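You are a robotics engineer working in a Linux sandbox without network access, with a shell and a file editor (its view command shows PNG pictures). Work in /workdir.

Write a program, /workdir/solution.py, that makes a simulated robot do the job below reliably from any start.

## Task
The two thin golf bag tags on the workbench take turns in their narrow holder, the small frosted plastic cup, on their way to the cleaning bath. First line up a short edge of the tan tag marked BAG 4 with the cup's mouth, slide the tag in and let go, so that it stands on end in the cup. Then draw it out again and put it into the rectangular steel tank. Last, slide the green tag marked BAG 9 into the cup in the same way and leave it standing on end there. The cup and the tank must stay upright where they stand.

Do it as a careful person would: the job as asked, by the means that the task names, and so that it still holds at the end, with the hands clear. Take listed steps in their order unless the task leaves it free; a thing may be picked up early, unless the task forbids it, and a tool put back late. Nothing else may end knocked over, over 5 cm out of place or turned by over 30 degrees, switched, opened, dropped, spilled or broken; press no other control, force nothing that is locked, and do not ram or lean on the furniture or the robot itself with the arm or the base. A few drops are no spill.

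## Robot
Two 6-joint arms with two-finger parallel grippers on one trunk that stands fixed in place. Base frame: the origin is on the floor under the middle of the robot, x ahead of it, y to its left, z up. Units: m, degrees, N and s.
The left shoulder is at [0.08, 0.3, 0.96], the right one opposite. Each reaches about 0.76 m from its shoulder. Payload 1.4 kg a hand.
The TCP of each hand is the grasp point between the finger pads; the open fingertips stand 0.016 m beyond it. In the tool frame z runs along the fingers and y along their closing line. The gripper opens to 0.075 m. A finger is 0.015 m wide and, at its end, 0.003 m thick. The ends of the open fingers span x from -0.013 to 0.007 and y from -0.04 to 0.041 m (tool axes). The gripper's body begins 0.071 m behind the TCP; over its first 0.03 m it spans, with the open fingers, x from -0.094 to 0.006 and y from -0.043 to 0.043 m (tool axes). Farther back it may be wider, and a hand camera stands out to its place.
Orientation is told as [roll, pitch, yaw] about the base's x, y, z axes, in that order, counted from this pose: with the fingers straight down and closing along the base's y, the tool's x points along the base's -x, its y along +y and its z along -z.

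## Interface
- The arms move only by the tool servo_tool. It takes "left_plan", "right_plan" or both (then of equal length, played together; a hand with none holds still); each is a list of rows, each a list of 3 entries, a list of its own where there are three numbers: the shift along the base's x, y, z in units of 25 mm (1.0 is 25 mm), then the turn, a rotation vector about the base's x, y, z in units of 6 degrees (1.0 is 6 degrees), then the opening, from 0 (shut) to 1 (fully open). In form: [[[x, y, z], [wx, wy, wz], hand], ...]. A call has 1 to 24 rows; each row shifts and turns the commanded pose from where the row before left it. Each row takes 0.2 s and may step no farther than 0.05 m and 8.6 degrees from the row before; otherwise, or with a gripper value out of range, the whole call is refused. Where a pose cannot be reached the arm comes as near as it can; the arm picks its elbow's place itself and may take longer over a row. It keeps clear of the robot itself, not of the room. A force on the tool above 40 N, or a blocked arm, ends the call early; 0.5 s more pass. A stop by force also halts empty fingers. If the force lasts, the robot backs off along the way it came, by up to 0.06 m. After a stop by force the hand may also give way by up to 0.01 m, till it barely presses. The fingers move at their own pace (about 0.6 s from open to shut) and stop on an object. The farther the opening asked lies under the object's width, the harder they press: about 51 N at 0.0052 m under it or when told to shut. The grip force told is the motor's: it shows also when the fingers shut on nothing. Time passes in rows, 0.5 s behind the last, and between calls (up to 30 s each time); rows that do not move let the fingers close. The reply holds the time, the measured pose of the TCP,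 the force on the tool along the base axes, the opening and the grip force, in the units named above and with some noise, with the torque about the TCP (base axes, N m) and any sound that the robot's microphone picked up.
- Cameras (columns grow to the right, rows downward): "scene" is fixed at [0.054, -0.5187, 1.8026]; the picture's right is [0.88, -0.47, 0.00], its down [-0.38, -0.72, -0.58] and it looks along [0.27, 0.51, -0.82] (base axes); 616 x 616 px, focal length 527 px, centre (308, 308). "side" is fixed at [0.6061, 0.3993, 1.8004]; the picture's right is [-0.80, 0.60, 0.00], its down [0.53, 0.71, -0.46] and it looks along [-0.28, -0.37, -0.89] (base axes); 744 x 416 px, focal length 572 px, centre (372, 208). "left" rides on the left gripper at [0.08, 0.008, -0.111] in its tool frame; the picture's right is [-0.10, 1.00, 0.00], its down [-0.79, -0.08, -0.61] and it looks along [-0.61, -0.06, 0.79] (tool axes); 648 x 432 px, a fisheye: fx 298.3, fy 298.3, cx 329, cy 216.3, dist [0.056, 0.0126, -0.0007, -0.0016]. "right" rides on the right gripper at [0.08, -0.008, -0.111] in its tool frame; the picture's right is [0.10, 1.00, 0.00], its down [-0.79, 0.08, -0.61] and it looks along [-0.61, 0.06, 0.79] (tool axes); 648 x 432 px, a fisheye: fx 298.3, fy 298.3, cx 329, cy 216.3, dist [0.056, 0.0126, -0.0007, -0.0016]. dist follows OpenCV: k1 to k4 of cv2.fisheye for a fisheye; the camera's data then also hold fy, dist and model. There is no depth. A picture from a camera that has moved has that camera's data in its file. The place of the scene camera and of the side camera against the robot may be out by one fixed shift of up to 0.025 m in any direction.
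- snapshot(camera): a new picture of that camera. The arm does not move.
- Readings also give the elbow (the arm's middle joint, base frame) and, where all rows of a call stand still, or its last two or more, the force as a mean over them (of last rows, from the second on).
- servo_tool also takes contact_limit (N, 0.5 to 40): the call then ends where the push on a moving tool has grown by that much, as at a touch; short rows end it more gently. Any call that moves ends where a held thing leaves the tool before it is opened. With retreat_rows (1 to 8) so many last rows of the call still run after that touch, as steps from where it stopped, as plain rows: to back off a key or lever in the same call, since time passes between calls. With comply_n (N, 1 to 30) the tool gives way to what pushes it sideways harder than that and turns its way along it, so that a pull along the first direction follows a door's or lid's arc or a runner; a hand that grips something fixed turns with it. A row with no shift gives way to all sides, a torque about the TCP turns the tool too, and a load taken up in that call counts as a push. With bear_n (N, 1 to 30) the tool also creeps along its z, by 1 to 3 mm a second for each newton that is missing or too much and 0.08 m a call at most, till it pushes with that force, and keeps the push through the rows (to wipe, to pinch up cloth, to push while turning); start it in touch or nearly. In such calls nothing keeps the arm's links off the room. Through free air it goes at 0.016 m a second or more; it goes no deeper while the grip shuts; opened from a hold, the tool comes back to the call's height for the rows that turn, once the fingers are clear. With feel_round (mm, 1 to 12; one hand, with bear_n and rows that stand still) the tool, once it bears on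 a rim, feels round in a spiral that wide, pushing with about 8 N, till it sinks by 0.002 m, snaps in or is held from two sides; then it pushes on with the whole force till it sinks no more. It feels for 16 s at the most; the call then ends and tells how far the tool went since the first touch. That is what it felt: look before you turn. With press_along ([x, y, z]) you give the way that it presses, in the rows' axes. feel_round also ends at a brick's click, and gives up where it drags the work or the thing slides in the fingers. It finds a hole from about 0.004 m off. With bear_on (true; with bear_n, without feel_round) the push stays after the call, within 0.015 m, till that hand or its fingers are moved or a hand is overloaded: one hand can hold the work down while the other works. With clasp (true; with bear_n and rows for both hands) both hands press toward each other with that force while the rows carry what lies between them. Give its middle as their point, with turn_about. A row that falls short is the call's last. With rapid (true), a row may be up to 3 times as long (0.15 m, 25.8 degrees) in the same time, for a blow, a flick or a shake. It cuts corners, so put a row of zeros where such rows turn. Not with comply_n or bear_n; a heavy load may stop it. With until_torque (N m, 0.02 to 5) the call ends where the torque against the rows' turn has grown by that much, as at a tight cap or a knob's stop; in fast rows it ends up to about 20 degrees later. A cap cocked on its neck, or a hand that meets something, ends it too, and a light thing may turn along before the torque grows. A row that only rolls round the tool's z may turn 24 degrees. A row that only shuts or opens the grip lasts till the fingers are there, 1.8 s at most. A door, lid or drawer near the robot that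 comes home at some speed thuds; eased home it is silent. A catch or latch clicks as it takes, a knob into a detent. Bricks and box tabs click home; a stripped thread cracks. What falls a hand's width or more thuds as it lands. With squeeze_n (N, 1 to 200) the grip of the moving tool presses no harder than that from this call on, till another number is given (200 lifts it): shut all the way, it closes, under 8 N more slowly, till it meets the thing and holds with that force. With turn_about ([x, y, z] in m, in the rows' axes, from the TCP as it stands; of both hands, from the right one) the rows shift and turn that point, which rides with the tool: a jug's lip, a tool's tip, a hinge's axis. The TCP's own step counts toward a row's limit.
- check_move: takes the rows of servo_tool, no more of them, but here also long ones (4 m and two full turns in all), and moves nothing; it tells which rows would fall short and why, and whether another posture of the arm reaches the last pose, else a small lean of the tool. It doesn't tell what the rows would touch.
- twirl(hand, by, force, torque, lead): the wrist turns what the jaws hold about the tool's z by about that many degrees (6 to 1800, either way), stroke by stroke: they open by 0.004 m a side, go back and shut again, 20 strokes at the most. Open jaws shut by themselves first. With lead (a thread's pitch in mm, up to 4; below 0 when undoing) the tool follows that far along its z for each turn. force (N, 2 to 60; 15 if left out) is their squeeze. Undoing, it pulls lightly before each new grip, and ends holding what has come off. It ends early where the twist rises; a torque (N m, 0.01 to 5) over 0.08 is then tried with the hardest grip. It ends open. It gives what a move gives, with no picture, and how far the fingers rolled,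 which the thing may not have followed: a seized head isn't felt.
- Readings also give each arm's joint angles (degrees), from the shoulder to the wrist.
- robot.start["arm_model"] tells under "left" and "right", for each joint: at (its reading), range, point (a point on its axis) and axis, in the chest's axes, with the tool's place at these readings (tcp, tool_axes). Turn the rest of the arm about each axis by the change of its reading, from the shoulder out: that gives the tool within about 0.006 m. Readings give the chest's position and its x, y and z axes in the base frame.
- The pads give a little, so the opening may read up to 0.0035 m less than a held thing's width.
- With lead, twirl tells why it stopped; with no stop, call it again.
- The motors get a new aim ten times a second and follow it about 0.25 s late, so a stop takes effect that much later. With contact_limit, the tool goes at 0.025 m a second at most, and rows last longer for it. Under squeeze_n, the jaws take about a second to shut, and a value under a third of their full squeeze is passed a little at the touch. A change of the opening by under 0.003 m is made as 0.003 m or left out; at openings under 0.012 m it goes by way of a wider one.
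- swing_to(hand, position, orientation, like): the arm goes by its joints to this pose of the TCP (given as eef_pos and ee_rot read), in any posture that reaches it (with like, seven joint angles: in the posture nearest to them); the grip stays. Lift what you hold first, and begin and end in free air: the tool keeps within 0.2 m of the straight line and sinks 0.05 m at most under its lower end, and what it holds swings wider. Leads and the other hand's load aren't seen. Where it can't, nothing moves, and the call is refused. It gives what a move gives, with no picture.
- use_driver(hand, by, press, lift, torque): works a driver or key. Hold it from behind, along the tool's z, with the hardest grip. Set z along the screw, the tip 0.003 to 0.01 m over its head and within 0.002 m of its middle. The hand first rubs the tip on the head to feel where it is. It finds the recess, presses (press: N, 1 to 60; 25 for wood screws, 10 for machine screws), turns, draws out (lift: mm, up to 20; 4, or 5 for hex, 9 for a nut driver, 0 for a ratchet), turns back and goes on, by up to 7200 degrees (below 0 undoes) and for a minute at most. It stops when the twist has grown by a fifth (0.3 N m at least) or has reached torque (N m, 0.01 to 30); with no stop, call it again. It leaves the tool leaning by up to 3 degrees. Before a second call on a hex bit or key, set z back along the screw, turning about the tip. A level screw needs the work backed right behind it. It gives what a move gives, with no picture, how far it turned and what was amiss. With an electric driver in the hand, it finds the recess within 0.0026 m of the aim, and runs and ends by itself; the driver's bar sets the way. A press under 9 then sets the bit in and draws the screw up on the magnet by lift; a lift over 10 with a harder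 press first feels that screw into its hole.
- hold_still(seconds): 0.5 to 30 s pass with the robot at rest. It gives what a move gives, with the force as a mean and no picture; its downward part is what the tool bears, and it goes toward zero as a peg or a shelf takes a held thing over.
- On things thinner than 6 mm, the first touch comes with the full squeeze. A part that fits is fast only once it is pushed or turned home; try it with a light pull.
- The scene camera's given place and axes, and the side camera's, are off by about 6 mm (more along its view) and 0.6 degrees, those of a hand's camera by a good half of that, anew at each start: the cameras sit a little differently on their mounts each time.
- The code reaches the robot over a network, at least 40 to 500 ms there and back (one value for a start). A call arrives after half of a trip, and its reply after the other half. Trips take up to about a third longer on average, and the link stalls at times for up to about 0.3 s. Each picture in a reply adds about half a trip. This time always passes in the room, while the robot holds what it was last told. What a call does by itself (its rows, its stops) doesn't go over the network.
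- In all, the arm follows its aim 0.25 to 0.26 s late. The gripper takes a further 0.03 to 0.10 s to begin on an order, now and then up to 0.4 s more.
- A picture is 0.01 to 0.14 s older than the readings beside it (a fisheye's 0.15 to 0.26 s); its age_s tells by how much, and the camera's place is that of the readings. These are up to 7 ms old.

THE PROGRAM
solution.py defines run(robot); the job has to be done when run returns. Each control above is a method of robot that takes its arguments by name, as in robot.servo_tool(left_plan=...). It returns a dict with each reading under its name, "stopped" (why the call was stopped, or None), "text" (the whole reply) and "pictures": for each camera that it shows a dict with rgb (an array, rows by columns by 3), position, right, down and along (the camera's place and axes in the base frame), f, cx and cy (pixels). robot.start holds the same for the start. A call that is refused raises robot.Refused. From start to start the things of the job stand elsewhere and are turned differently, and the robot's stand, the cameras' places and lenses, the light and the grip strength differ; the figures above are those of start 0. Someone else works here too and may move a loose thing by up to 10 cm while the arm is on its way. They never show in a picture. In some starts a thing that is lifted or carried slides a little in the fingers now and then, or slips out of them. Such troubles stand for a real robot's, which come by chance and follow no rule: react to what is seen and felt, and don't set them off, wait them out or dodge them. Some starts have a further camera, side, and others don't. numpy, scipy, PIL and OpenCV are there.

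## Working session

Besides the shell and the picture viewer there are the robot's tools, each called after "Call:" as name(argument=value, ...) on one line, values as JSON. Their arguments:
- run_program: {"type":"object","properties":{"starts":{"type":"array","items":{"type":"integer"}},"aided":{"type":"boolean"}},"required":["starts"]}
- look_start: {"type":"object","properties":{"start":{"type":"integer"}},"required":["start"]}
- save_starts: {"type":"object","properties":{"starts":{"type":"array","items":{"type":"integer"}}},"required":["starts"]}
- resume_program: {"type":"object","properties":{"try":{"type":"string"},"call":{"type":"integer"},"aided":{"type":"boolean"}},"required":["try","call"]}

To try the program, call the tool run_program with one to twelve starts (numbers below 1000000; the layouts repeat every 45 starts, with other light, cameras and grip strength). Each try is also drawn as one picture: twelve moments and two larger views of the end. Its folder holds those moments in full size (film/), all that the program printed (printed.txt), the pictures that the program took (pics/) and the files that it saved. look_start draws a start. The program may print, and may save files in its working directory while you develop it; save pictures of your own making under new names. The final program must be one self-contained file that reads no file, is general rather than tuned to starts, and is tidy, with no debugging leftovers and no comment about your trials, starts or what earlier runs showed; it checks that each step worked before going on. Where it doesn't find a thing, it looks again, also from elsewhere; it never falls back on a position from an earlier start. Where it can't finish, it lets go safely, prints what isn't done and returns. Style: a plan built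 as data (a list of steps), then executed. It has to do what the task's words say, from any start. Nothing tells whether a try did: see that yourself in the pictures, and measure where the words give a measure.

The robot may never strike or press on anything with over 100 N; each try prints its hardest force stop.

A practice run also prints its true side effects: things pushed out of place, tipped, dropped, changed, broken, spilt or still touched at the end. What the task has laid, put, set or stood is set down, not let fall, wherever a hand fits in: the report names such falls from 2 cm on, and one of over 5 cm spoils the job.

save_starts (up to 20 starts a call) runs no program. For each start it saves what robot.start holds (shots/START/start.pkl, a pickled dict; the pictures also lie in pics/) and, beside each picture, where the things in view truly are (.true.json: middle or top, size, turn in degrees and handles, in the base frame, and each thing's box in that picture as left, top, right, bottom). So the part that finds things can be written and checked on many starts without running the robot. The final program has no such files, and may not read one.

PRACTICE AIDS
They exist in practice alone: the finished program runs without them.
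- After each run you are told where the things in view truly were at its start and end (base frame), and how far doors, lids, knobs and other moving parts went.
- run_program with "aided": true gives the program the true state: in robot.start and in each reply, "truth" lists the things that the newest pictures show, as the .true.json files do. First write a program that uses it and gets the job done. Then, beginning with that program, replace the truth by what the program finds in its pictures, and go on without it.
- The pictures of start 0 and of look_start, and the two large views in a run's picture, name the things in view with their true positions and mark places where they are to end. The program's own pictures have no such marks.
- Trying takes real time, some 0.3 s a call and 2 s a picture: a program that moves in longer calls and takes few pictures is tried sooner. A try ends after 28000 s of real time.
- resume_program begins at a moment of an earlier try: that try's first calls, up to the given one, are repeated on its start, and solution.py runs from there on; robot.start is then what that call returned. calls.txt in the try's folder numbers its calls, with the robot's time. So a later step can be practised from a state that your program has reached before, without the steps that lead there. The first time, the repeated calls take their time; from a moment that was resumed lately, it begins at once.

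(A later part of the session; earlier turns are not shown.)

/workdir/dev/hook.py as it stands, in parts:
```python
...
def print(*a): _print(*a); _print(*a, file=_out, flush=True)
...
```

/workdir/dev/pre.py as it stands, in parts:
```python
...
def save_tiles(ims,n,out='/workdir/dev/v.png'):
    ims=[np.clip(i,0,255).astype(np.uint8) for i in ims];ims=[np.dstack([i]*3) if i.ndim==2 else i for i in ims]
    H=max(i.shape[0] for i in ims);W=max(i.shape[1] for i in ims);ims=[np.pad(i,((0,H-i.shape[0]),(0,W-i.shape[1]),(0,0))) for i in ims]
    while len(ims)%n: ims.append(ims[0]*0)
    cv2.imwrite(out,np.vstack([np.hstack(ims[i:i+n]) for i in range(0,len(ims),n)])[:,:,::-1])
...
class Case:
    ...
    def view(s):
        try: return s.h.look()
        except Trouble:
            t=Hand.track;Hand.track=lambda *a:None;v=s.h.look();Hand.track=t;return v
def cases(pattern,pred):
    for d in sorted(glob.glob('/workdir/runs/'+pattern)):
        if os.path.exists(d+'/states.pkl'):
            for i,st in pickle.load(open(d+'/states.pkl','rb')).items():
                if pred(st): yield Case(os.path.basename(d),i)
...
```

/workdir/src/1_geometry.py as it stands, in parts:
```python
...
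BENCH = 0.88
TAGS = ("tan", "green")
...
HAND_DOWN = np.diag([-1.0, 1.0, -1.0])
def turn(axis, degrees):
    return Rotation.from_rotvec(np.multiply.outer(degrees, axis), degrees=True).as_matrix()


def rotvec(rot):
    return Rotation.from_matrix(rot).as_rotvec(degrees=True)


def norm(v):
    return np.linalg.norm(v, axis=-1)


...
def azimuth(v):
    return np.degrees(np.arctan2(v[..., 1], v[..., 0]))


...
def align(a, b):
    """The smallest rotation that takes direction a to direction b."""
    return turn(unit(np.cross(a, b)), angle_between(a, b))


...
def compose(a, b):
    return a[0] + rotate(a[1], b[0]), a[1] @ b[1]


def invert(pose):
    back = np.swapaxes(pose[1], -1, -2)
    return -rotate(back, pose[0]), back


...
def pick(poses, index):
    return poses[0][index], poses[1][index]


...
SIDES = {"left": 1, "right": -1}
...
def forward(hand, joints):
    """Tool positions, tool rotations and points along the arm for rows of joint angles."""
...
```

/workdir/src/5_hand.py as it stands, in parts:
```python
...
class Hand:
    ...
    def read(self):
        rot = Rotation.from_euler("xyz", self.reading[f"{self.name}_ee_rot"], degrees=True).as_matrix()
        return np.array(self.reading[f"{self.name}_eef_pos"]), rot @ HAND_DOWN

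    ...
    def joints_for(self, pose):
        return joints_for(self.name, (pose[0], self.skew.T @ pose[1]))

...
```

View /workdir/dev/v.png

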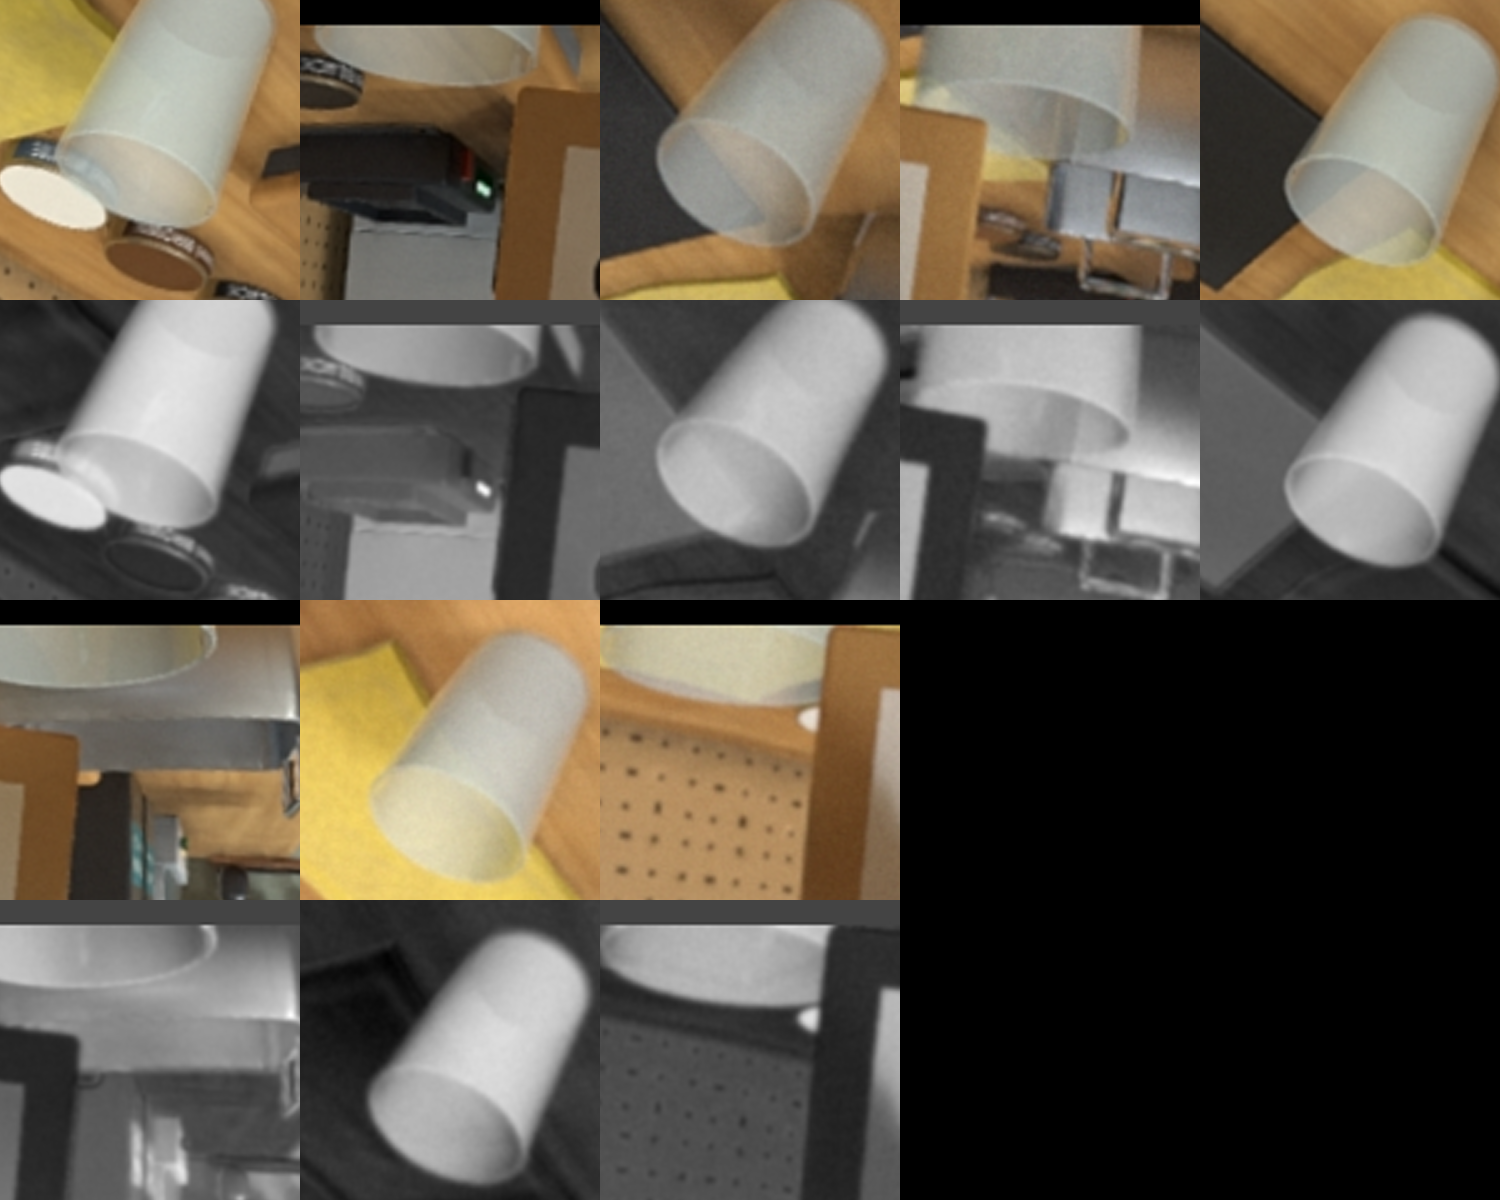

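```bash
cd /workdir && for r in 011_start2 011_start6; do echo == $r; grep -A42 "stand the .* tag in the cup" runs/$r/trace.txt | grep -E "level|fit_cup|move|find cup|stand" | cut -c1-150; done
cat > dev/t34.py <<'E'
exec(open('dev/pre.py').read())
ims=[]
for c in cases('011_start[26]',lambda st:st['by'][0]==('measure','cup') and st['tag']):
    v=c.view();e=c.things['cup'];print(c.name)
    ims.append(cv2.resize(v.picture['rgb'][:80,180:480],None,fx=2.5,fy=2.5,interpolation=cv2.INTER_CUBIC))
save_tiles(ims,2)
E
python3 dev/t34.py
```

```text
== 011_start2
stand the tan tag in the cup
[75]   find cup 0.76
[75]   level [454.7  34.2 891. ] yaw 1 skew [-2.7 -1.2 -0. ]
[77]    fit_cup 0.75
[77]   level [463.2  41.1 890.7] yaw 1 skew [-2.8 -0.7 -0. ]
[78]   move r [ 439.1   17.  1081.3] miss [-0.   1.  -1.2] [-0.4  0.3 -0.2] F [1.6, -0.6, 1.7]
[80]   move r [ 446.2   24.1 1072.3] miss [ 0.2  0.6 -2.3] [-0.3  0.3 -0.1] F [0.0, -0.8, -2.9]
[81]    fit_cup 0.93
[81]   level [459.   40.7 892.8] yaw 1 skew [-4.  -0.6  0. ]
[83]   move r [ 441.3   23.1 1074. ] miss [0.2 0.2 1.3] [ 0.2 -0.1 -0.2] F [0.3, -0.2, 0.9]
[84]    fit_cup 0.70
[84]   level [459.8  40.4 892.1] yaw 1 skew [-4.  -1.8 -0. ]
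[85]   move r [ 449.5   30.1 1072.5] miss [-0.2  0.4 -0.6] [-0.1  0.  -0.2] F [-3.5, -2.9, -1.6]
[86]   move r [ 449.5   30.1 1058.5] miss [ 0.9  0.1 -0.8] [-0.1 -0.  -0.2] F [0.9, 0.6, 1.7]
[87]   move r [ 449.5   30.1 1026.5] miss [-0.2  0.8  0.2] [0.1 0.1 0.4] F [-0.2, 1.5, 3.4]
[88]   move r [449.5  30.1 995.8] miss [-0.6  0.4  0.8] [ 0.2 -0.1  0.1] F [0.2, 0.9, 2.4]
[94]   find cup 0.78
[94]   level [461.8  41.9 888.6] yaw -2 skew [-2.8 -0.5 -0. ]
stand the green tag in the cup
[178]   find cup 0.75
[178]   level [453.9  34.1 891.8] yaw 2 skew [-2.7 -1.1 -0. ]
[180]    fit_cup 0.84
[180]   level [460.6  38.1 893.4] yaw 2 skew [-2.7 -0.8 -0. ]
[181]   move r [ 434.6   16.5 1083.5] miss [ 0.   0.5 -3.6] [-0.4  0.4 -0.1] F [-3.5, -3.4, -2.1]
[183]   move r [ 442.2   23.  1074.5] miss [ 0.9 -0.3  0.4] [-0.1 -0.1 -0.3] F [-1.4, -1.3, -1.7]
[184]    fit_cup 0.94
[184]   level [460.5  42.5 892.6] yaw 2 skew [-3.5 -1.6 -0. ]
[185]   move r [ 442.1   27.4 1073.6] miss [ 0.4  0.3 -0.6] [-0.2  0.1 -0.1] F [0.2, -0.9, -0.6]
[186]    fit_cup 0.88
[186]   level [459.8  43.2 892.6] yaw 2 skew [-3.6 -1.6 -0. ]
[189]   move r [ 449.3   34.6 1072.8] miss [ 0.4 -0.7 -1. ] [-0.1 -0.1 -0.3] F [2.1, 1.6, 1.9]
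[191]   move r [ 449.3   34.6 1058.8] miss [ 0.  -0.2  0.7] [-0.  -0.1 -0.2] F [-0.2, 0.4, 1.7]
[192]   move r [ 449.3   34.6 1026.8] miss [ 1.3 -0.3 -0.1] [ 0.  -0.1 -0.2] F [-0.5, 0.0, 2.1]
[193]   move r [449.3  34.6 996.4] miss [-1.2 -0.7  0.1] [-0.   0.3  0. ] F [-0.1, -0.4, 1.4]
[199]   find cup 0.77
[199]   level [461.4  41.9 889.4] yaw -2 skew [-2.7 -0.8 -0. ]
== 011_start6
stand the tan tag in the cup
[55]   find cup 0.73
[55]   level [ 484.1 -113.3  890.8] yaw 3 skew [-0.6  1.8 -0. ]
[57]    fit_cup 0.69
[57]   level [ 491.3 -134.   886.6] yaw 3 skew [2.8 5.9 0.1]
[58]   move r [ 479.1 -167.4 1076.9] miss [ 1.3 -1.6 -1.5] [-0.3  0.2 -0.3] F [4.2, -1.6, 0.6]
[60]   move r [ 482.5 -158.  1067.9] miss [0.3 0.2 0.1] [-0.1  0.1 -0.1] F [1.8, -1.0, 0.9]
[61]    fit_cup 0.82
[61]   level [ 489.3 -130.6  885.4] yaw 3 skew [ 1.6  6.4 -0. ]
[63]   move r [ 480.6 -154.5 1066.7] miss [ 0.6  0.5 -1.5] [-0.   0.1 -0.3] F [1.4, -0.3, -0.7]
[64]    fit_cup 0.94
[64]   level [ 487.2 -136.4  887.5] yaw 3 skew [ 0.8  7.5 -0.1]
[66]   move r [ 478.5 -160.3 1068.8] miss [-0.2 -0.4 -0.4] [-0.1 -0.1 -0.1] F [0.1, 0.8, 0.3]
[67]    fit_cup 0.94
[67]   level [ 487.2 -139.3  887.4] yaw 3 skew [ 0.7  7.5 -0.1]
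[70]   move r [ 482.2 -153.5 1067.8] miss [0.7 0.5 1.5] [ 0.  -0.2  0.1] F [-2.2, -0.1, -2.0]
[71]   move r [ 482.2 -153.5 1053.8] miss [ 0.2 -0.7 -0. ] [-0.1 -0.3 -0.2] F [1.7, 0.5, 2.4]
[73]   move r [ 482.2 -153.5 1021.8] miss [-1.1  1.2 -1.2] [0.  0.2 0.2] F [-1.4, 0.6, -1.3]
[74]   move r [ 482.2 -153.5  991.2] miss [ 0.3 -0.9  0.2] [-0.1 -0.1  0.1] F [0.1, 0.7, 1.8]
[80]   find cup 0.77
[80]   level [ 486.7 -132.7  886.2] yaw -0 skew [ 0.8  4.3 -0.1]
stand the green tag in the cup
[142]   find cup 0.79
[142]   level [ 488.6 -113.8  888.3] yaw 7 skew [-1.3  1.4 -0. ]
[144]    fit_cup 0.95
[144]   level [ 483.4 -137.5  890.7] yaw 7 skew [5.  3.5 0.1]
[145]   move r [ 452.  -151.7 1082.3] miss [ 0.2  0.2 -3.9] [-0.   1.  -0.3] F [-2.9, -1.5, -0.8]
[147]   move r [ 461.  -147.5 1073.3] miss [ 1.  -1.1 -0.7] [-0.2  0.3 -0.2] F [2.8, 0.6, -0.2]
[148]    fit_cup 1.00
[148]   level [ 484.8 -136.3  890.9] yaw 7 skew [4.5 3.4 0.1]
[149]   move r [ 471.7 -142.  1072.7] miss [-0.7  1.2  0.2] [-0.1  0.1  0.2] F [-0.7, -1.3, 0.7]
[151]   move r [ 471.7 -142.  1058.7] miss [-1.   0.1  0.1] [ 0.1 -0.   0.1] F [-2.0, -0.6, -0.4]
[152]   move r [ 471.7 -142.  1026.7] miss [-0.  -0.3 -0.7] [-0.   0.2 -0.1] F [-0.8, 0.7, 2.2]
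[153]   move r [ 471.7 -142.   994.8] miss [-0.1 -0.6  0.3] [ 0.   0.1 -0.1] F [-0.2, -0.4, 2.3]
[159]   find cup 0.81
[159]   level [ 485.2 -131.1  886.9] yaw -2 skew [1.6 1.4 0.1]
011_start2:77
011_start2:81
011_start2:84
011_start2:180
011_start2:184
011_start2:186
011_start6:57
011_start6:61
011_start6:64
011_start6:67
011_start6:144
011_start6:148
```

View /workdir/dev/v.png

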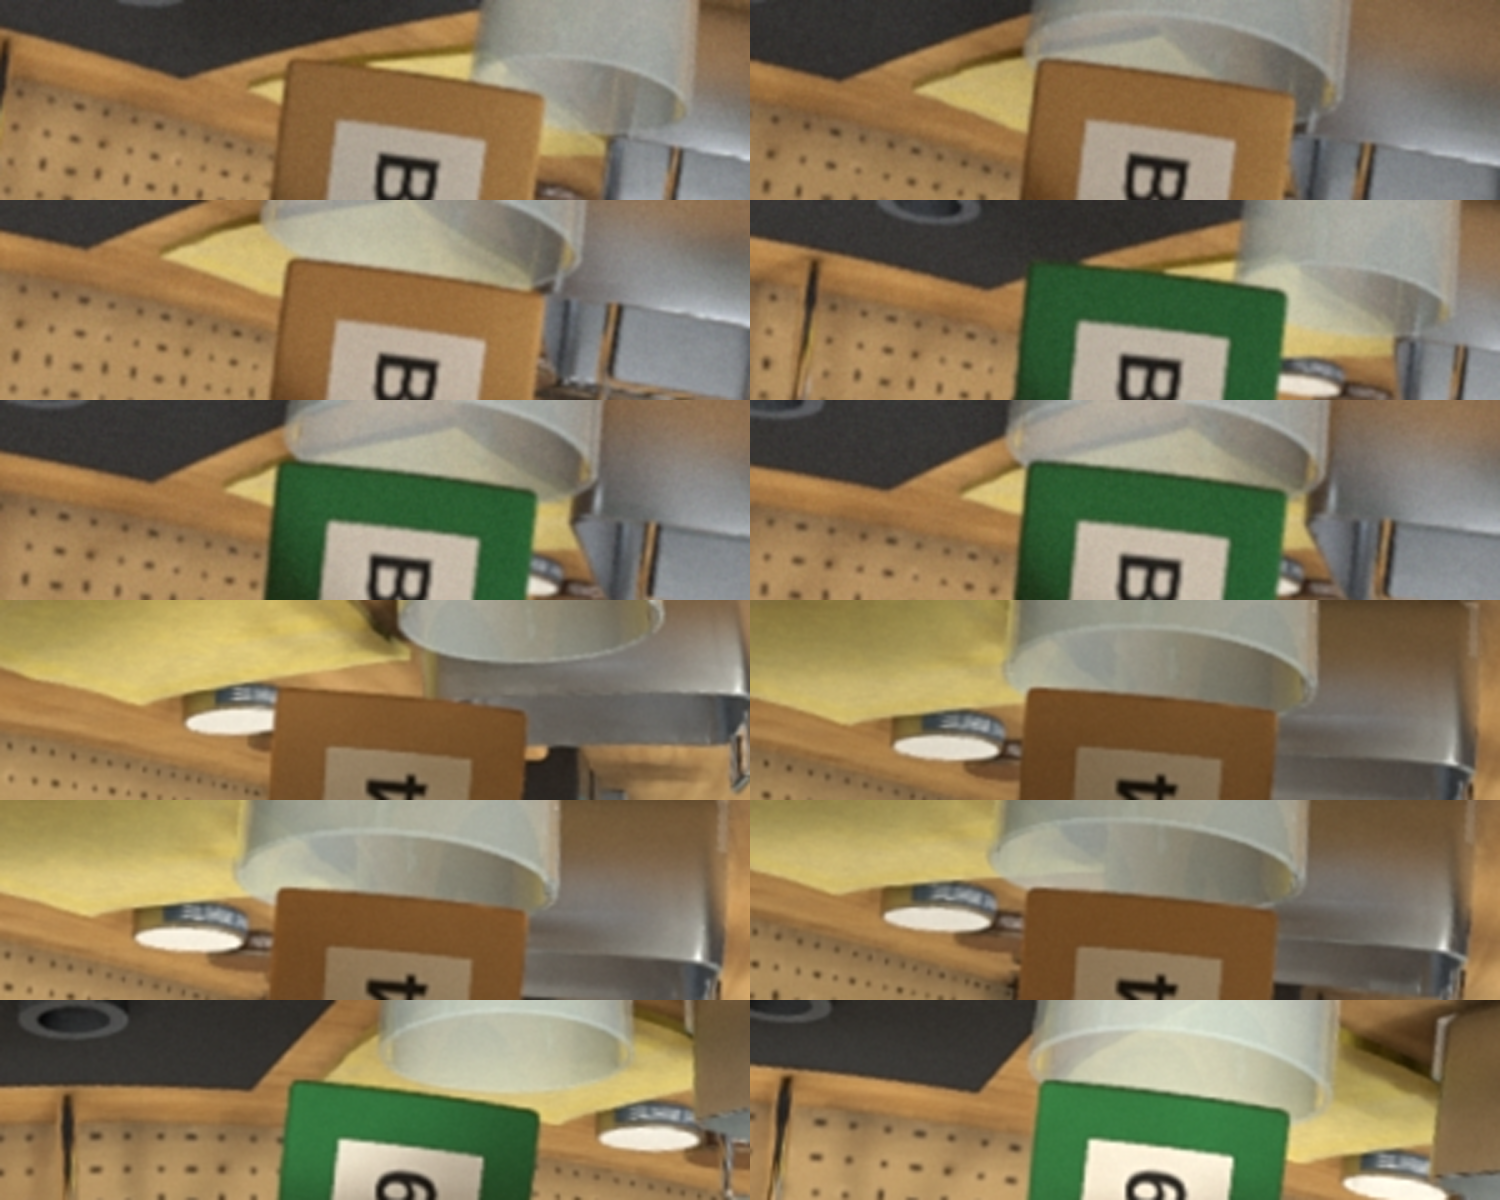

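```bash
cd /workdir && cat > dev/t35.py <<'E'
exec(open('dev/pre.py').read())
import re
from scipy.optimize import least_squares
np.set_printoptions(precision=1,suppress=True,linewidth=200)
def obs(run):
    log,S=[pickle.load(open(f'runs/{run}/{f}.pkl','rb')) for f in('log','states')]
    out=[]
    for l in open(f'runs/{run}/trace.txt'):
        m=re.match(r'\[(\d+)\]\s+level \[(.*?)\] yaw (\S+) skew \[(.*?)\]',l)
        if not m: continue
        i=int(m[1]);st=S[i];h=st['hand'];name=st['by'][0][1]
        p=np.array(m[2].split(),float)/1000;yaw=float(m[3]);sk=Rotation.from_rotvec(np.array(m[4].split(),float),degrees=True).as_matrix()
        r=st['reading'];rot=Rotation.from_euler('xyz',r[h+'_ee_rot'],degrees=True).as_matrix()@HAND_DOWN;pos=np.array(r[h+'_eef_pos'])
        rel=compose(invert((pos,sk@rot)),(p,turn(Z,yaw)))
        tr=None
        for j in range(i,-1,-1):
            T=log[j][2].get('truth') or []
            c=[t for t in T if t['name']=={'cup':'dosing cup','tank':'ultrasonic pot'}.get(name,'bag tag')]
            c=[t for t in c if norm(np.array(t.get('centre',t.get('top')))[:2]-p[:2])<.04]
            if c: tr=c[0];break
        if tr is None: continue
        tp=np.array(tr.get('centre',tr.get('top')),float);tp[2]=BENCH+(.0025 if name in TAGS else 0)
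        out.append(dict(i=i,h=h,name=name,q=joints_for(h,(pos,rot)),rel=rel,tp=tp,ty=tr.get('yaw',0),by=st['by'][0][0],held=st['tag']))
    return out
def res(o,e):
    P=compose(pick(forward(o['h'],o['q']+e[:6]),0),o['rel'])
    dy=0 if o['name']=='cup' else (azimuth(P[1][:,0])-o['ty']+90)%180-90
    return np.r_[1000*(P[0]-o['tp']),rotvec(align(Z,P[1][:,2]))[:2],dy]
if __name__=='__main__':
 for run in sys.argv[1:]:
  O=obs(run)
  for h in SIDES:
    A=[o for o in O if o['h']==h]
    if len(A)<4: continue
    f=least_squares(lambda e:np.concatenate([res(o,e)/[3,3,3,1,1,1] for o in A]+[e/3]),np.zeros(6),loss='soft_l1')
    print(run,h,'offsets',f.x)
    for o in A: print(f"  {o['i']:3d} {o['name']:5s} {o['by']:7s} {str(o['held']):5s} q {np.round(o['q']).astype(int)} raw {res(o,np.zeros(6))} fit {res(o,f.x)}")
E
python3 dev/t35.py 011_start6 011_start2 011_start7 | cut -c1-190
```

```text
011_start6 right offsets [-0.4  1.1 -0.8  1.4 -0.9 -5.7]
    5 tan   locate  None  q [28 -4 97 67  0 -2] raw [ 5.3  6.1  5.2 -0.2 -2.4  5. ] fit [-0.5  2.1  2.  -0.3 -0.4 -1.1]
    7 tan   measure None  q [  1  11 104  67  18 -74] raw [-3.8  3.2  2.3  0.8 -2.5  5. ] fit [-1.6  0.  -0.6 -0.5  1.  -0.7]
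   16 tan   locate  None  q [38  5 90 64 -1 -1] raw [ 2.8 10.2  6.1  0.4 -2.4  6. ] fit [-0.3  3.5  1.1  0.2 -0.5 -0. ]
   18 tan   measure None  q [39 23 82 69  8 69] raw [ 4.1 12.8  3.3  1.8 -1.5  6. ] fit [-0.5  2.8 -0.6 -0.2  0.1 -0.1]
   21 tan   measure None  q [38 26 86 63 10 69] raw [ 4.3 10.8  2.4  2.2 -1.6  6. ] fit [-0.1  2.2 -1.4  0.1  0.2 -0. ]
   25 tan   measure None  q [38 26 88 60 10 70] raw [ 3.9 10.2  2.9  2.2 -1.9  6. ] fit [-0.1  2.  -0.9  0.1 -0.1 -0. ]
   39 tan   locate  None  q [35  3 91 63  0 -1] raw [ 4.9  9.2  6.1  0.  -2.7  6. ] fit [ 0.2  3.3  1.2 -0.1 -0.5  0. ]
   41 tan   measure None  q [  13    8  107   57   18 -103] raw [-3.6  6.8  5.1  1.1 -3.4  6. ] fit [ 0.7  0.8 -0.2 -0.1 -0.1  0.1]
   44 tan   measure None  q [  12    8  116   48   20 -103] raw [-6.   6.4  5.5  1.3 -3.8  6. ] fit [ 0.4  0.6 -0.2  0.1 -0.3  0.2]
   47 tan   measure None  q [  12    9  118   44   20 -103] raw [-7.8  7.7  5.6  1.3 -4.   6. ] fit [-0.6  2.1 -0.2  0.1 -0.5  0.2]
   55 cup   locate  tan   q [40  0 85 73  6 21] raw [ 1.5 25.5 16.7  0.6 -1.8  0. ] fit [-10.5   1.5   5.4  -0.1   0.7   0. ]
   57 cup   measure tan   q [-5 19 77 46 66 50] raw [24.6 -7.1  2.7 -2.8 -5.9  0. ] fit [ 1.  -4.9 -2.2 -1.6  1.   0. ]
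   61 cup   measure tan   q [ 2  8 97 26 59 43] raw [21.7  1.3  6.6 -1.6 -6.4  0. ] fit [ 0.6  1.8 -2.2 -0.4  0.3  0. ]
   64 cup   measure tan   q [  2   7 100  22  59  41] raw [22.3 -1.8  9.6 -0.8 -7.5  0. ] fit [ 1.6 -1.4  0.4  0.4 -0.8  0. ]
   67 cup   measure tan   q [  1   6 101  22  61  42] raw [22.7 -4.5  9.9 -0.7 -7.5  0. ] fit [ 1.8 -3.9  0.4  0.6 -0.8  0. ]
   80 cup   locate  None  q [11 18 71 68 23 56] raw [10.7  2.1  7.7 -0.8 -4.3  0. ] fit [-0.5 -3.9 -0.4 -0.6 -0.1  0. ]
   84 cup   locate  None  q [ 31  17  74  62 -21 -34] raw [-1.5  4.1  6.4 -1.2 -0.4  0. ] fit [-2.8  1.9  0.9  0.2  0.2  0. ]
   86 cup   measure None  q [ 29  19  75  53 -27 -34] raw [-2.7 -2.9  5.7 -1.8  0.1  0. ] fit [-2.2 -0.1  0.   0.2  0.3  0. ]
   90 cup   measure None  q [ 28  20  81  49 -27 -34] raw [-2.3 -1.8  4.6 -1.8  0.1  0. ] fit [-1.4 -0.1 -0.8  0.2  0.3  0. ]
   92 cup   measure None  q [ 28  19  83  46 -27 -34] raw [-2.9 -1.5  4.7 -1.8  0.1  0. ] fit [-2.  -0.1 -0.7  0.1  0.3  0. ]
  104 tank  locate  tan   q [ 58  25  53  73 -29 -39] raw [ 3.9 13.2  4.4 -1.9 -1.3  4. ] fit [ 5.8  4.4 -2.4 -0.3 -0.4 -1.2]
  107 tank  measure tan   q [ 50  56  23  71 -37 -35] raw [ 0.9 -0.2  5.5 -1.4 -0.5  3. ] fit [ 2.  -0.1 -2.4  0.7 -0.5 -1.8]
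  121 tank  locate  None  q [ 53  33  51  65 -28 -35] raw [ 0.3  8.   7.5 -1.3 -1.1  4. ] fit [ 1.2  3.4  0.3  0.4 -0.2 -1.2]
  125 green locate  None  q [-4  9 84 66 -2 -1] raw [ 4.5 -0.5  6.8 -0.6 -1.6  6. ] fit [-3.2 -3.   1.6  0.5 -0.2 -0. ]
  127 green measure None  q [ 13  20  92  64 -21  93] raw [ 6.7  7.8  1.3 -1.1 -0.9  6. ] fit [-2.1 -0.5 -0.4 -1.8 -1.2  0.3]
  130 green measure None  q [ 15  25  95  59 -21  91] raw [ 7.2  7.8  0.  -0.2  0.1  6. ] fit [-2.7 -0.1 -1.2 -1.  -0.4  0.3]
  134 green measure None  q [ 14  26  95  58 -20  91] raw [7.6 6.  0.4 0.2 0.9 5. ] fit [-2.8 -1.5 -1.  -0.6  0.5 -0.7]
  142 cup   locate  green q [41  9 74 78  4  9] raw [ 5.  27.3 12.   1.3 -1.4  0. ] fit [-7.8  3.8  2.6  0.5  0.7  0. ]
  144 cup   measure green q [ 11 -18 123   5  12   5] raw [  7.6 -17.9   9.2  -5.   -3.5   0. ] fit [-2.  -6.3  3.3 -0.8  0.4  0. ]
  148 cup   measure green q [ 22 -12 121   0  -1   7] raw [  7.6 -13.6  12.2  -4.5  -3.4   0. ] fit [-1.7 -3.1  3.4 -0.5  0.1  0. ]
  159 cup   locate  None  q [25 11 79 58 -6  0] raw [ 1.3  1.2  7.8 -1.6 -1.4  0. ] fit [-4.  -1.3  1.1 -0.2  0.6  0. ]
011_start2 left offsets [ 0.2  0.4 -0.   0.4  0.3  3.1]
  100 cup   locate  None  q [-29   2  95  44  -8 -10] raw [ 2.4 -0.5  5.8  0.9 -1.9  0. ] fit [-1.8  0.7  0.9  0.1  0.1  0. ]
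  102 cup   measure None  q [-32  28  61  61  -5 -13] raw [ 4.6 -0.7  4.7  0.4 -1.8  0. ] fit [-0.9 -0.7  0.6 -0.1 -0.1  0. ]
  106 cup   measure None  q [-32  27  67  55  -6 -13] raw [ 4.6 -0.3  4.7  0.3 -1.9  0. ] fit [-0.4  0.   0.6 -0.1 -0.2  0. ]
  108 cup   measure None  q [-32  27  69  53  -6 -13] raw [ 5.   0.3  4.6  0.3 -1.9  0. ] fit [ 0.1  0.7  0.5 -0.1 -0.2  0. ]
  118 tank  locate  tan   q [ -5  -5  82  72  -7 -13] raw [ 4.1  0.2  5.1  0.3 -0.7 -4. ] fit [-0.3  1.4  0.4 -0.9  0.6 -1. ]
  121 tank  measure tan   q [ -8  19  68  63  -5 -10] raw [ 6.3  2.1  2.1  1.5 -0.6 -3. ] fit [ 1.1 -0.8 -1.5  0.4  0.7  0. ]
  136 tank  locate  None  q [ -3  12  78  65 -15 -33] raw [ 8.   0.4  2.4  0.6 -1.9 -3. ] fit [ 2.3  0.8 -1.8 -0.2 -0.2  0.1]
011_start2 right offsets [ 0.1  1.6 -1.   1.  -1.1  3.2]
    5 tan   locate  None  q [37 11 81 69  0 -1] raw [-1.9  6.6  7.2  2.9  0.3 -3. ] fit [ 0.4 -0.7  1.1  0.2  0.4 -0.2]
    7 tan   measure None  q [ 36  20  85  55  -7 -29] raw [-0.6  7.3  5.4  3.  -0.4 -3. ] fit [ 0.5 -0.1 -1.   0.2  0.1 -0.3]
    9 tan   measure None  q [ 37  22  92  47  -8 -30] raw [-1.5  6.8  4.9  2.7 -0.6 -3. ] fit [-0.5  0.9 -1.6 -0.1 -0.1 -0.2]
   11 tan   measure None  q [ 37  23  94  45  -9 -30] raw [-2.3  7.4  4.9  2.9 -0.5 -3. ] fit [-1.3  2.  -1.6  0.  -0.  -0.3]
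   25 tan   locate  None  q [33 18 73 68  2 -1] raw [ 0.   6.6  6.9  3.5 -0.7 -3. ] fit [ 2.1 -1.2 -0.3  0.9 -0.5 -0.3]
   27 tan   measure None  q [ 50  24  87  62 -18 101] raw [-3.2  3.8  3.5  3.2 -0.6 -3. ] fit [-0.1  3.5 -0.5  0.3  0.  -0. ]
   36 tan   locate  None  q [28 33 50 75  2  0] raw [ 0.6  4.9  6.8  3.2 -0.8 -3. ] fit [ 1.2 -2.9 -2.4  0.6 -0.4 -0.3]
   38 tan   measure None  q [ 32  42  53  67 -24 -59] raw [ 1.5  8.8  5.3  3.1 -1.6 -2.1] fit [-1.4  0.9 -3.5 -0.  -0.1  0.5]
   41 tan   measure None  q [ 33  43  60  59 -25 -59] raw [ 0.5  5.5  5.   3.2 -1.8 -3.1] fit [-1.3 -0.4 -3.1  0.1 -0.3 -0.5]
   45 tan   measure None  q [ 33  43  62  57 -25 -60] raw [ 0.8  4.6  5.1  2.8 -1.7 -3.1] fit [-0.8 -1.  -3.  -0.4 -0.2 -0.6]
   59 tan   locate  None  q [33 18 73 67  1 -1] raw [-0.2  6.7  6.9  3.3 -0.5 -3. ] fit [ 2.  -0.9 -0.2  0.6 -0.3 -0.3]
   61 tan   measure None  q [ 49  25  85  63 -17 101] raw [-3.5  4.5  3.8  2.9 -0.  -3. ] fit [-0.5  4.  -0.4  0.   0.6 -0. ]
   64 tan   measure None  q [ 50  27  90  57 -18 101] raw [-4.4  3.   3.6  2.7 -0.2 -3. ] fit [-1.2  4.1 -0.6 -0.2  0.5  0. ]
   67 tan   measure None  q [ 50  28  91  56 -18 100] raw [-4.5  2.3  3.   2.5 -0.1 -3. ] fit [-1.2  3.9 -1.2 -0.4  0.6  0. ]
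   75 cup   locate  tan   q [56 23 55 81  6 13] raw [-16.2   0.9   7.6   2.7   1.2   0. ] fit [-8.3  0.9  4.1  0.4  0.2  0. ]
   77 cup   measure tan   q [ 27  -6 111   5  18   6] raw [-6.2  8.8 15.4  2.8  0.7  0. ] fit [ 3.2 -3.6  2.5 -0.3 -0.2  0. ]
   81 cup   measure tan   q [ 38   5 106  -2   7   2] raw [-9.8 11.  14.2  4.   0.6  0. ] fit [-0.6 -0.3  4.1  0.6 -0.5  0. ]
   84 cup   measure tan   q [ 38   3 109  -6   8   0] raw [-12.9  11.2  13.3   4.    1.8   0. ] fit [-3.2 -0.4  3.2  0.6  0.7  0. ]
   94 cup   locate  None  q [39 27 57 64  4 -1] raw [-5.6  7.9 10.1  2.8  0.5  0. ] fit [-1.7 -1.1  0.2 -0.1 -0.   0. ]
  141 green locate  None  q [22  8 84 67  3 -1] raw [-1.2  5.9  7.3  1.3 -0.9 -3. ] fit [ 0.1 -2.1  1.6 -1.2 -0.4 -0.3]
  143 green measure None  q [22 27 76 68  6 35] raw [-1.5  3.5  3.9  1.2 -0.5 -3. ] fit [ 0.5 -2.3 -1.9 -0.7  0.1  0.1]
  146 green measure None  q [22 28 83 60  7 36] raw [-1.9  1.8  3.6  1.5 -0.5 -3. ] fit [ 0.1 -2.7 -2.3 -0.4  0.1  0.1]
  150 green measure None  q [22 28 84 58  7 36] raw [-1.7  1.8  3.3  1.5 -0.5 -3. ] fit [ 0.4 -2.9 -2.6 -0.4  0.   0.1]
  164 green locate  None  q [22  8 84 67  2  0] raw [ 1.2  4.   6.7  3.2 -2.3 -2.9] fit [ 1.9 -3.7  0.7  0.8 -1.6 -0.2]
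  166 green measure None  q [ 41  28  81  71 -18  78] raw [-4.1  3.3  1.6  2.1 -1.9 -3. ] fit [-0.2  1.6 -1.2 -0.3 -0.6  0.2]
  168 green measure None  q [ 42  30  86  65 -19  77] raw [-5.5  2.3  1.1  2.6 -1.2 -3. ] fit [-1.   2.  -1.7  0.1  0.1  0.2]
  170 green measure None  q [ 42  31  87  63 -18  78] raw [-5.4  0.6  0.6  2.8 -0.5 -3. ] fit [-0.6  0.6 -2.1  0.3  0.8  0.1]
  178 cup   locate  green q [56 22 58 79  5 13] raw [-16.5  -0.5   8.7   2.7   1.1   0. ] fit [-8.8 -0.2  5.3  0.4  0.1  0. ]
  180 cup   measure green q [ 30  -8 115   3  10   1] raw [-9.1  4.2 17.7  2.7  0.8  0. ] fit [-0.7 -8.9  4.8 -0.7  0.1  0. ]
  184 cup   measure green q [ 40   4 107  -2   0  -2] raw [-11.6  10.6  13.7   3.5   1.6   0. ] fit [-3.1 -2.   3.5 -0.1  0.7  0. ]
  186 cup   measure green q [ 40   4 106  -2   0  -3] raw [-12.2  11.5  13.5   3.6   1.6   0. ] fit [-3.7 -0.9  3.5  0.   0.6  0. ]
  199 cup   locate  None  q [40 28 55 65  3 -1] raw [-6.9  6.7 10.4  2.7  0.8  0. ] fit [-2.9 -2.6  0.6 -0.2  0.3  0. ]
011_start7 right offsets [-2.5  4.2 -3.3  4.2  0.4  3.1]
    5 tan   locate  None  q [ 19 -13 103  70   0  -1] raw [10.   7.6 12.8 -9.4  0.5 -4.4] fit [  0.3  -8.5   4.  -11.4   5.   -3.5]
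    7 tan   measure None  q [28 17 87 70 -5 15] raw [ 2.3 13.6  5.5 -1.3 -4.  -0.6] fit [-0.4 -4.6 -0.3 -3.4  0.8 -0. ]
   16 tan   locate  None  q [ 10  -9 101  64  -3  -1] raw [11.3  4.  16.9  0.  -5.2 -1.5] fit [  0.  -12.2   7.1  -1.4  -0.2  -1. ]
   18 tan   measure None  q [ 9 18 88 68 -1 34] raw [ 5.9  2.5  3.3 -0.3 -4.4 -0.5] fit [ -1.4 -13.9  -4.6  -0.7   0.7   0. ]
   20 tan   measure None  q [ 9 21 94 61 -1 35] raw [ 2.8  2.6  2.   0.  -4.4 -0.5] fit [ -1.8 -13.6  -5.9  -0.4   0.7   0. ]
   23 tan   measure None  q [ 9 21 96 59 -1 35] raw [ 1.9  2.4  1.9  0.  -4.6 -0.5] fit [ -2.  -13.7  -6.1  -0.3   0.5   0. ]
   37 tan   locate  None  q [ 12 -11 103  65  -1  -1] raw [11.6  5.  17.6  1.9 -5.3 -0.5] fit [  0.8 -11.2   6.8   0.3  -0.4   0. ]
   39 tan   measure None  q [ 34   6 109  61 -21  85] raw [ 1.1 15.   7.5  2.  -4.5 -0.5] fit [-0.8 -0.4 -0.4 -1.   0.9 -0.1]
   41 tan   measure None  q [ 36   9 114  54 -21  84] raw [-2.6 14.   5.7  2.5 -3.9 -0.5] fit [-1.   0.3 -2.1 -0.6  1.4 -0.1]
   43 tan   measure None  q [ 36  11 115  52 -20  84] raw [-3.6 12.6  5.3  3.  -3.5 -0.5] fit [-1.2 -0.7 -2.7 -0.1  1.8 -0.2]
   51 cup   locate  tan   q [44 23 54 80  9 29] raw [ 0.3 22.7 27.4  3.5 -3.   0. ] fit [ 2.7 -0.5 -1.1  0.  -0.   0. ]
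   58 cup   locate  tan   q [55 25 56 65 -5 -8] raw [-11.3  29.5  25.3   5.3  -1.8   0. ] fit [-1.6  1.3  0.9  0.3  0.4  0. ]
   65 cup   locate  tan   q [55 23 57 65 -3 -9] raw [-11.3  29.6  25.9   5.2  -1.7   0. ] fit [-1.5  1.8  1.6  0.3  0.4  0. ]
   72 cup   locate  tan   q [55 23 57 65 -3 -9] raw [-10.8  29.5  25.4   5.3  -1.6   0. ] fit [-0.9  1.6  1.2  0.3  0.5  0. ]
   79 cup   locate  tan   q [55 23 57 65 -3 -9] raw [-10.5  30.   25.9   5.2  -1.8   0. ] fit [-0.6  2.1  1.5  0.3  0.3  0. ]
   86 cup   locate  tan   q [55 24 56 65 -3 -9] raw [-10.1  29.1  24.7   5.1  -1.5   0. ] fit [-0.4  1.1  0.4  0.2  0.6  0. ]
   93 cup   locate  tan   q [55 24 55 66 -3 -9] raw [-8.6 28.9 24.9  5.3 -1.8  0. ] fit [1.1 0.6 0.4 0.4 0.3 0. ]
  100 cup   locate  tan   q [55 24 56 65 -3 -9] raw [-9.4 29.4 24.5  5.4 -1.5  0. ] fit [0.4 1.3 0.1 0.5 0.6 0. ]
  107 cup   locate  tan   q [55 24 55 66 -3 -9] raw [-10.2  29.6  25.1   5.2  -1.7   0. ] fit [-0.5  1.4  0.6  0.3  0.4  0. ]
  114 cup   locate  tan   q [55 24 56 65 -3 -9] raw [-11.6  29.   26.    5.2  -1.6   0. ] fit [-1.8  1.1  1.7  0.3  0.5  0. ]
  121 cup   locate  tan   q [55 23 56 65 -3 -9] raw [-9.8 29.7 25.5  5.3 -1.6  0. ] fit [0.1 1.7 1.1 0.4 0.5 0. ]
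  128 cup   locate  tan   q [55 24 55 65 -3 -9] raw [-11.   29.7  25.7   5.3  -1.7   0. ] fit [-1.2  1.6  1.3  0.4  0.4  0. ]
```

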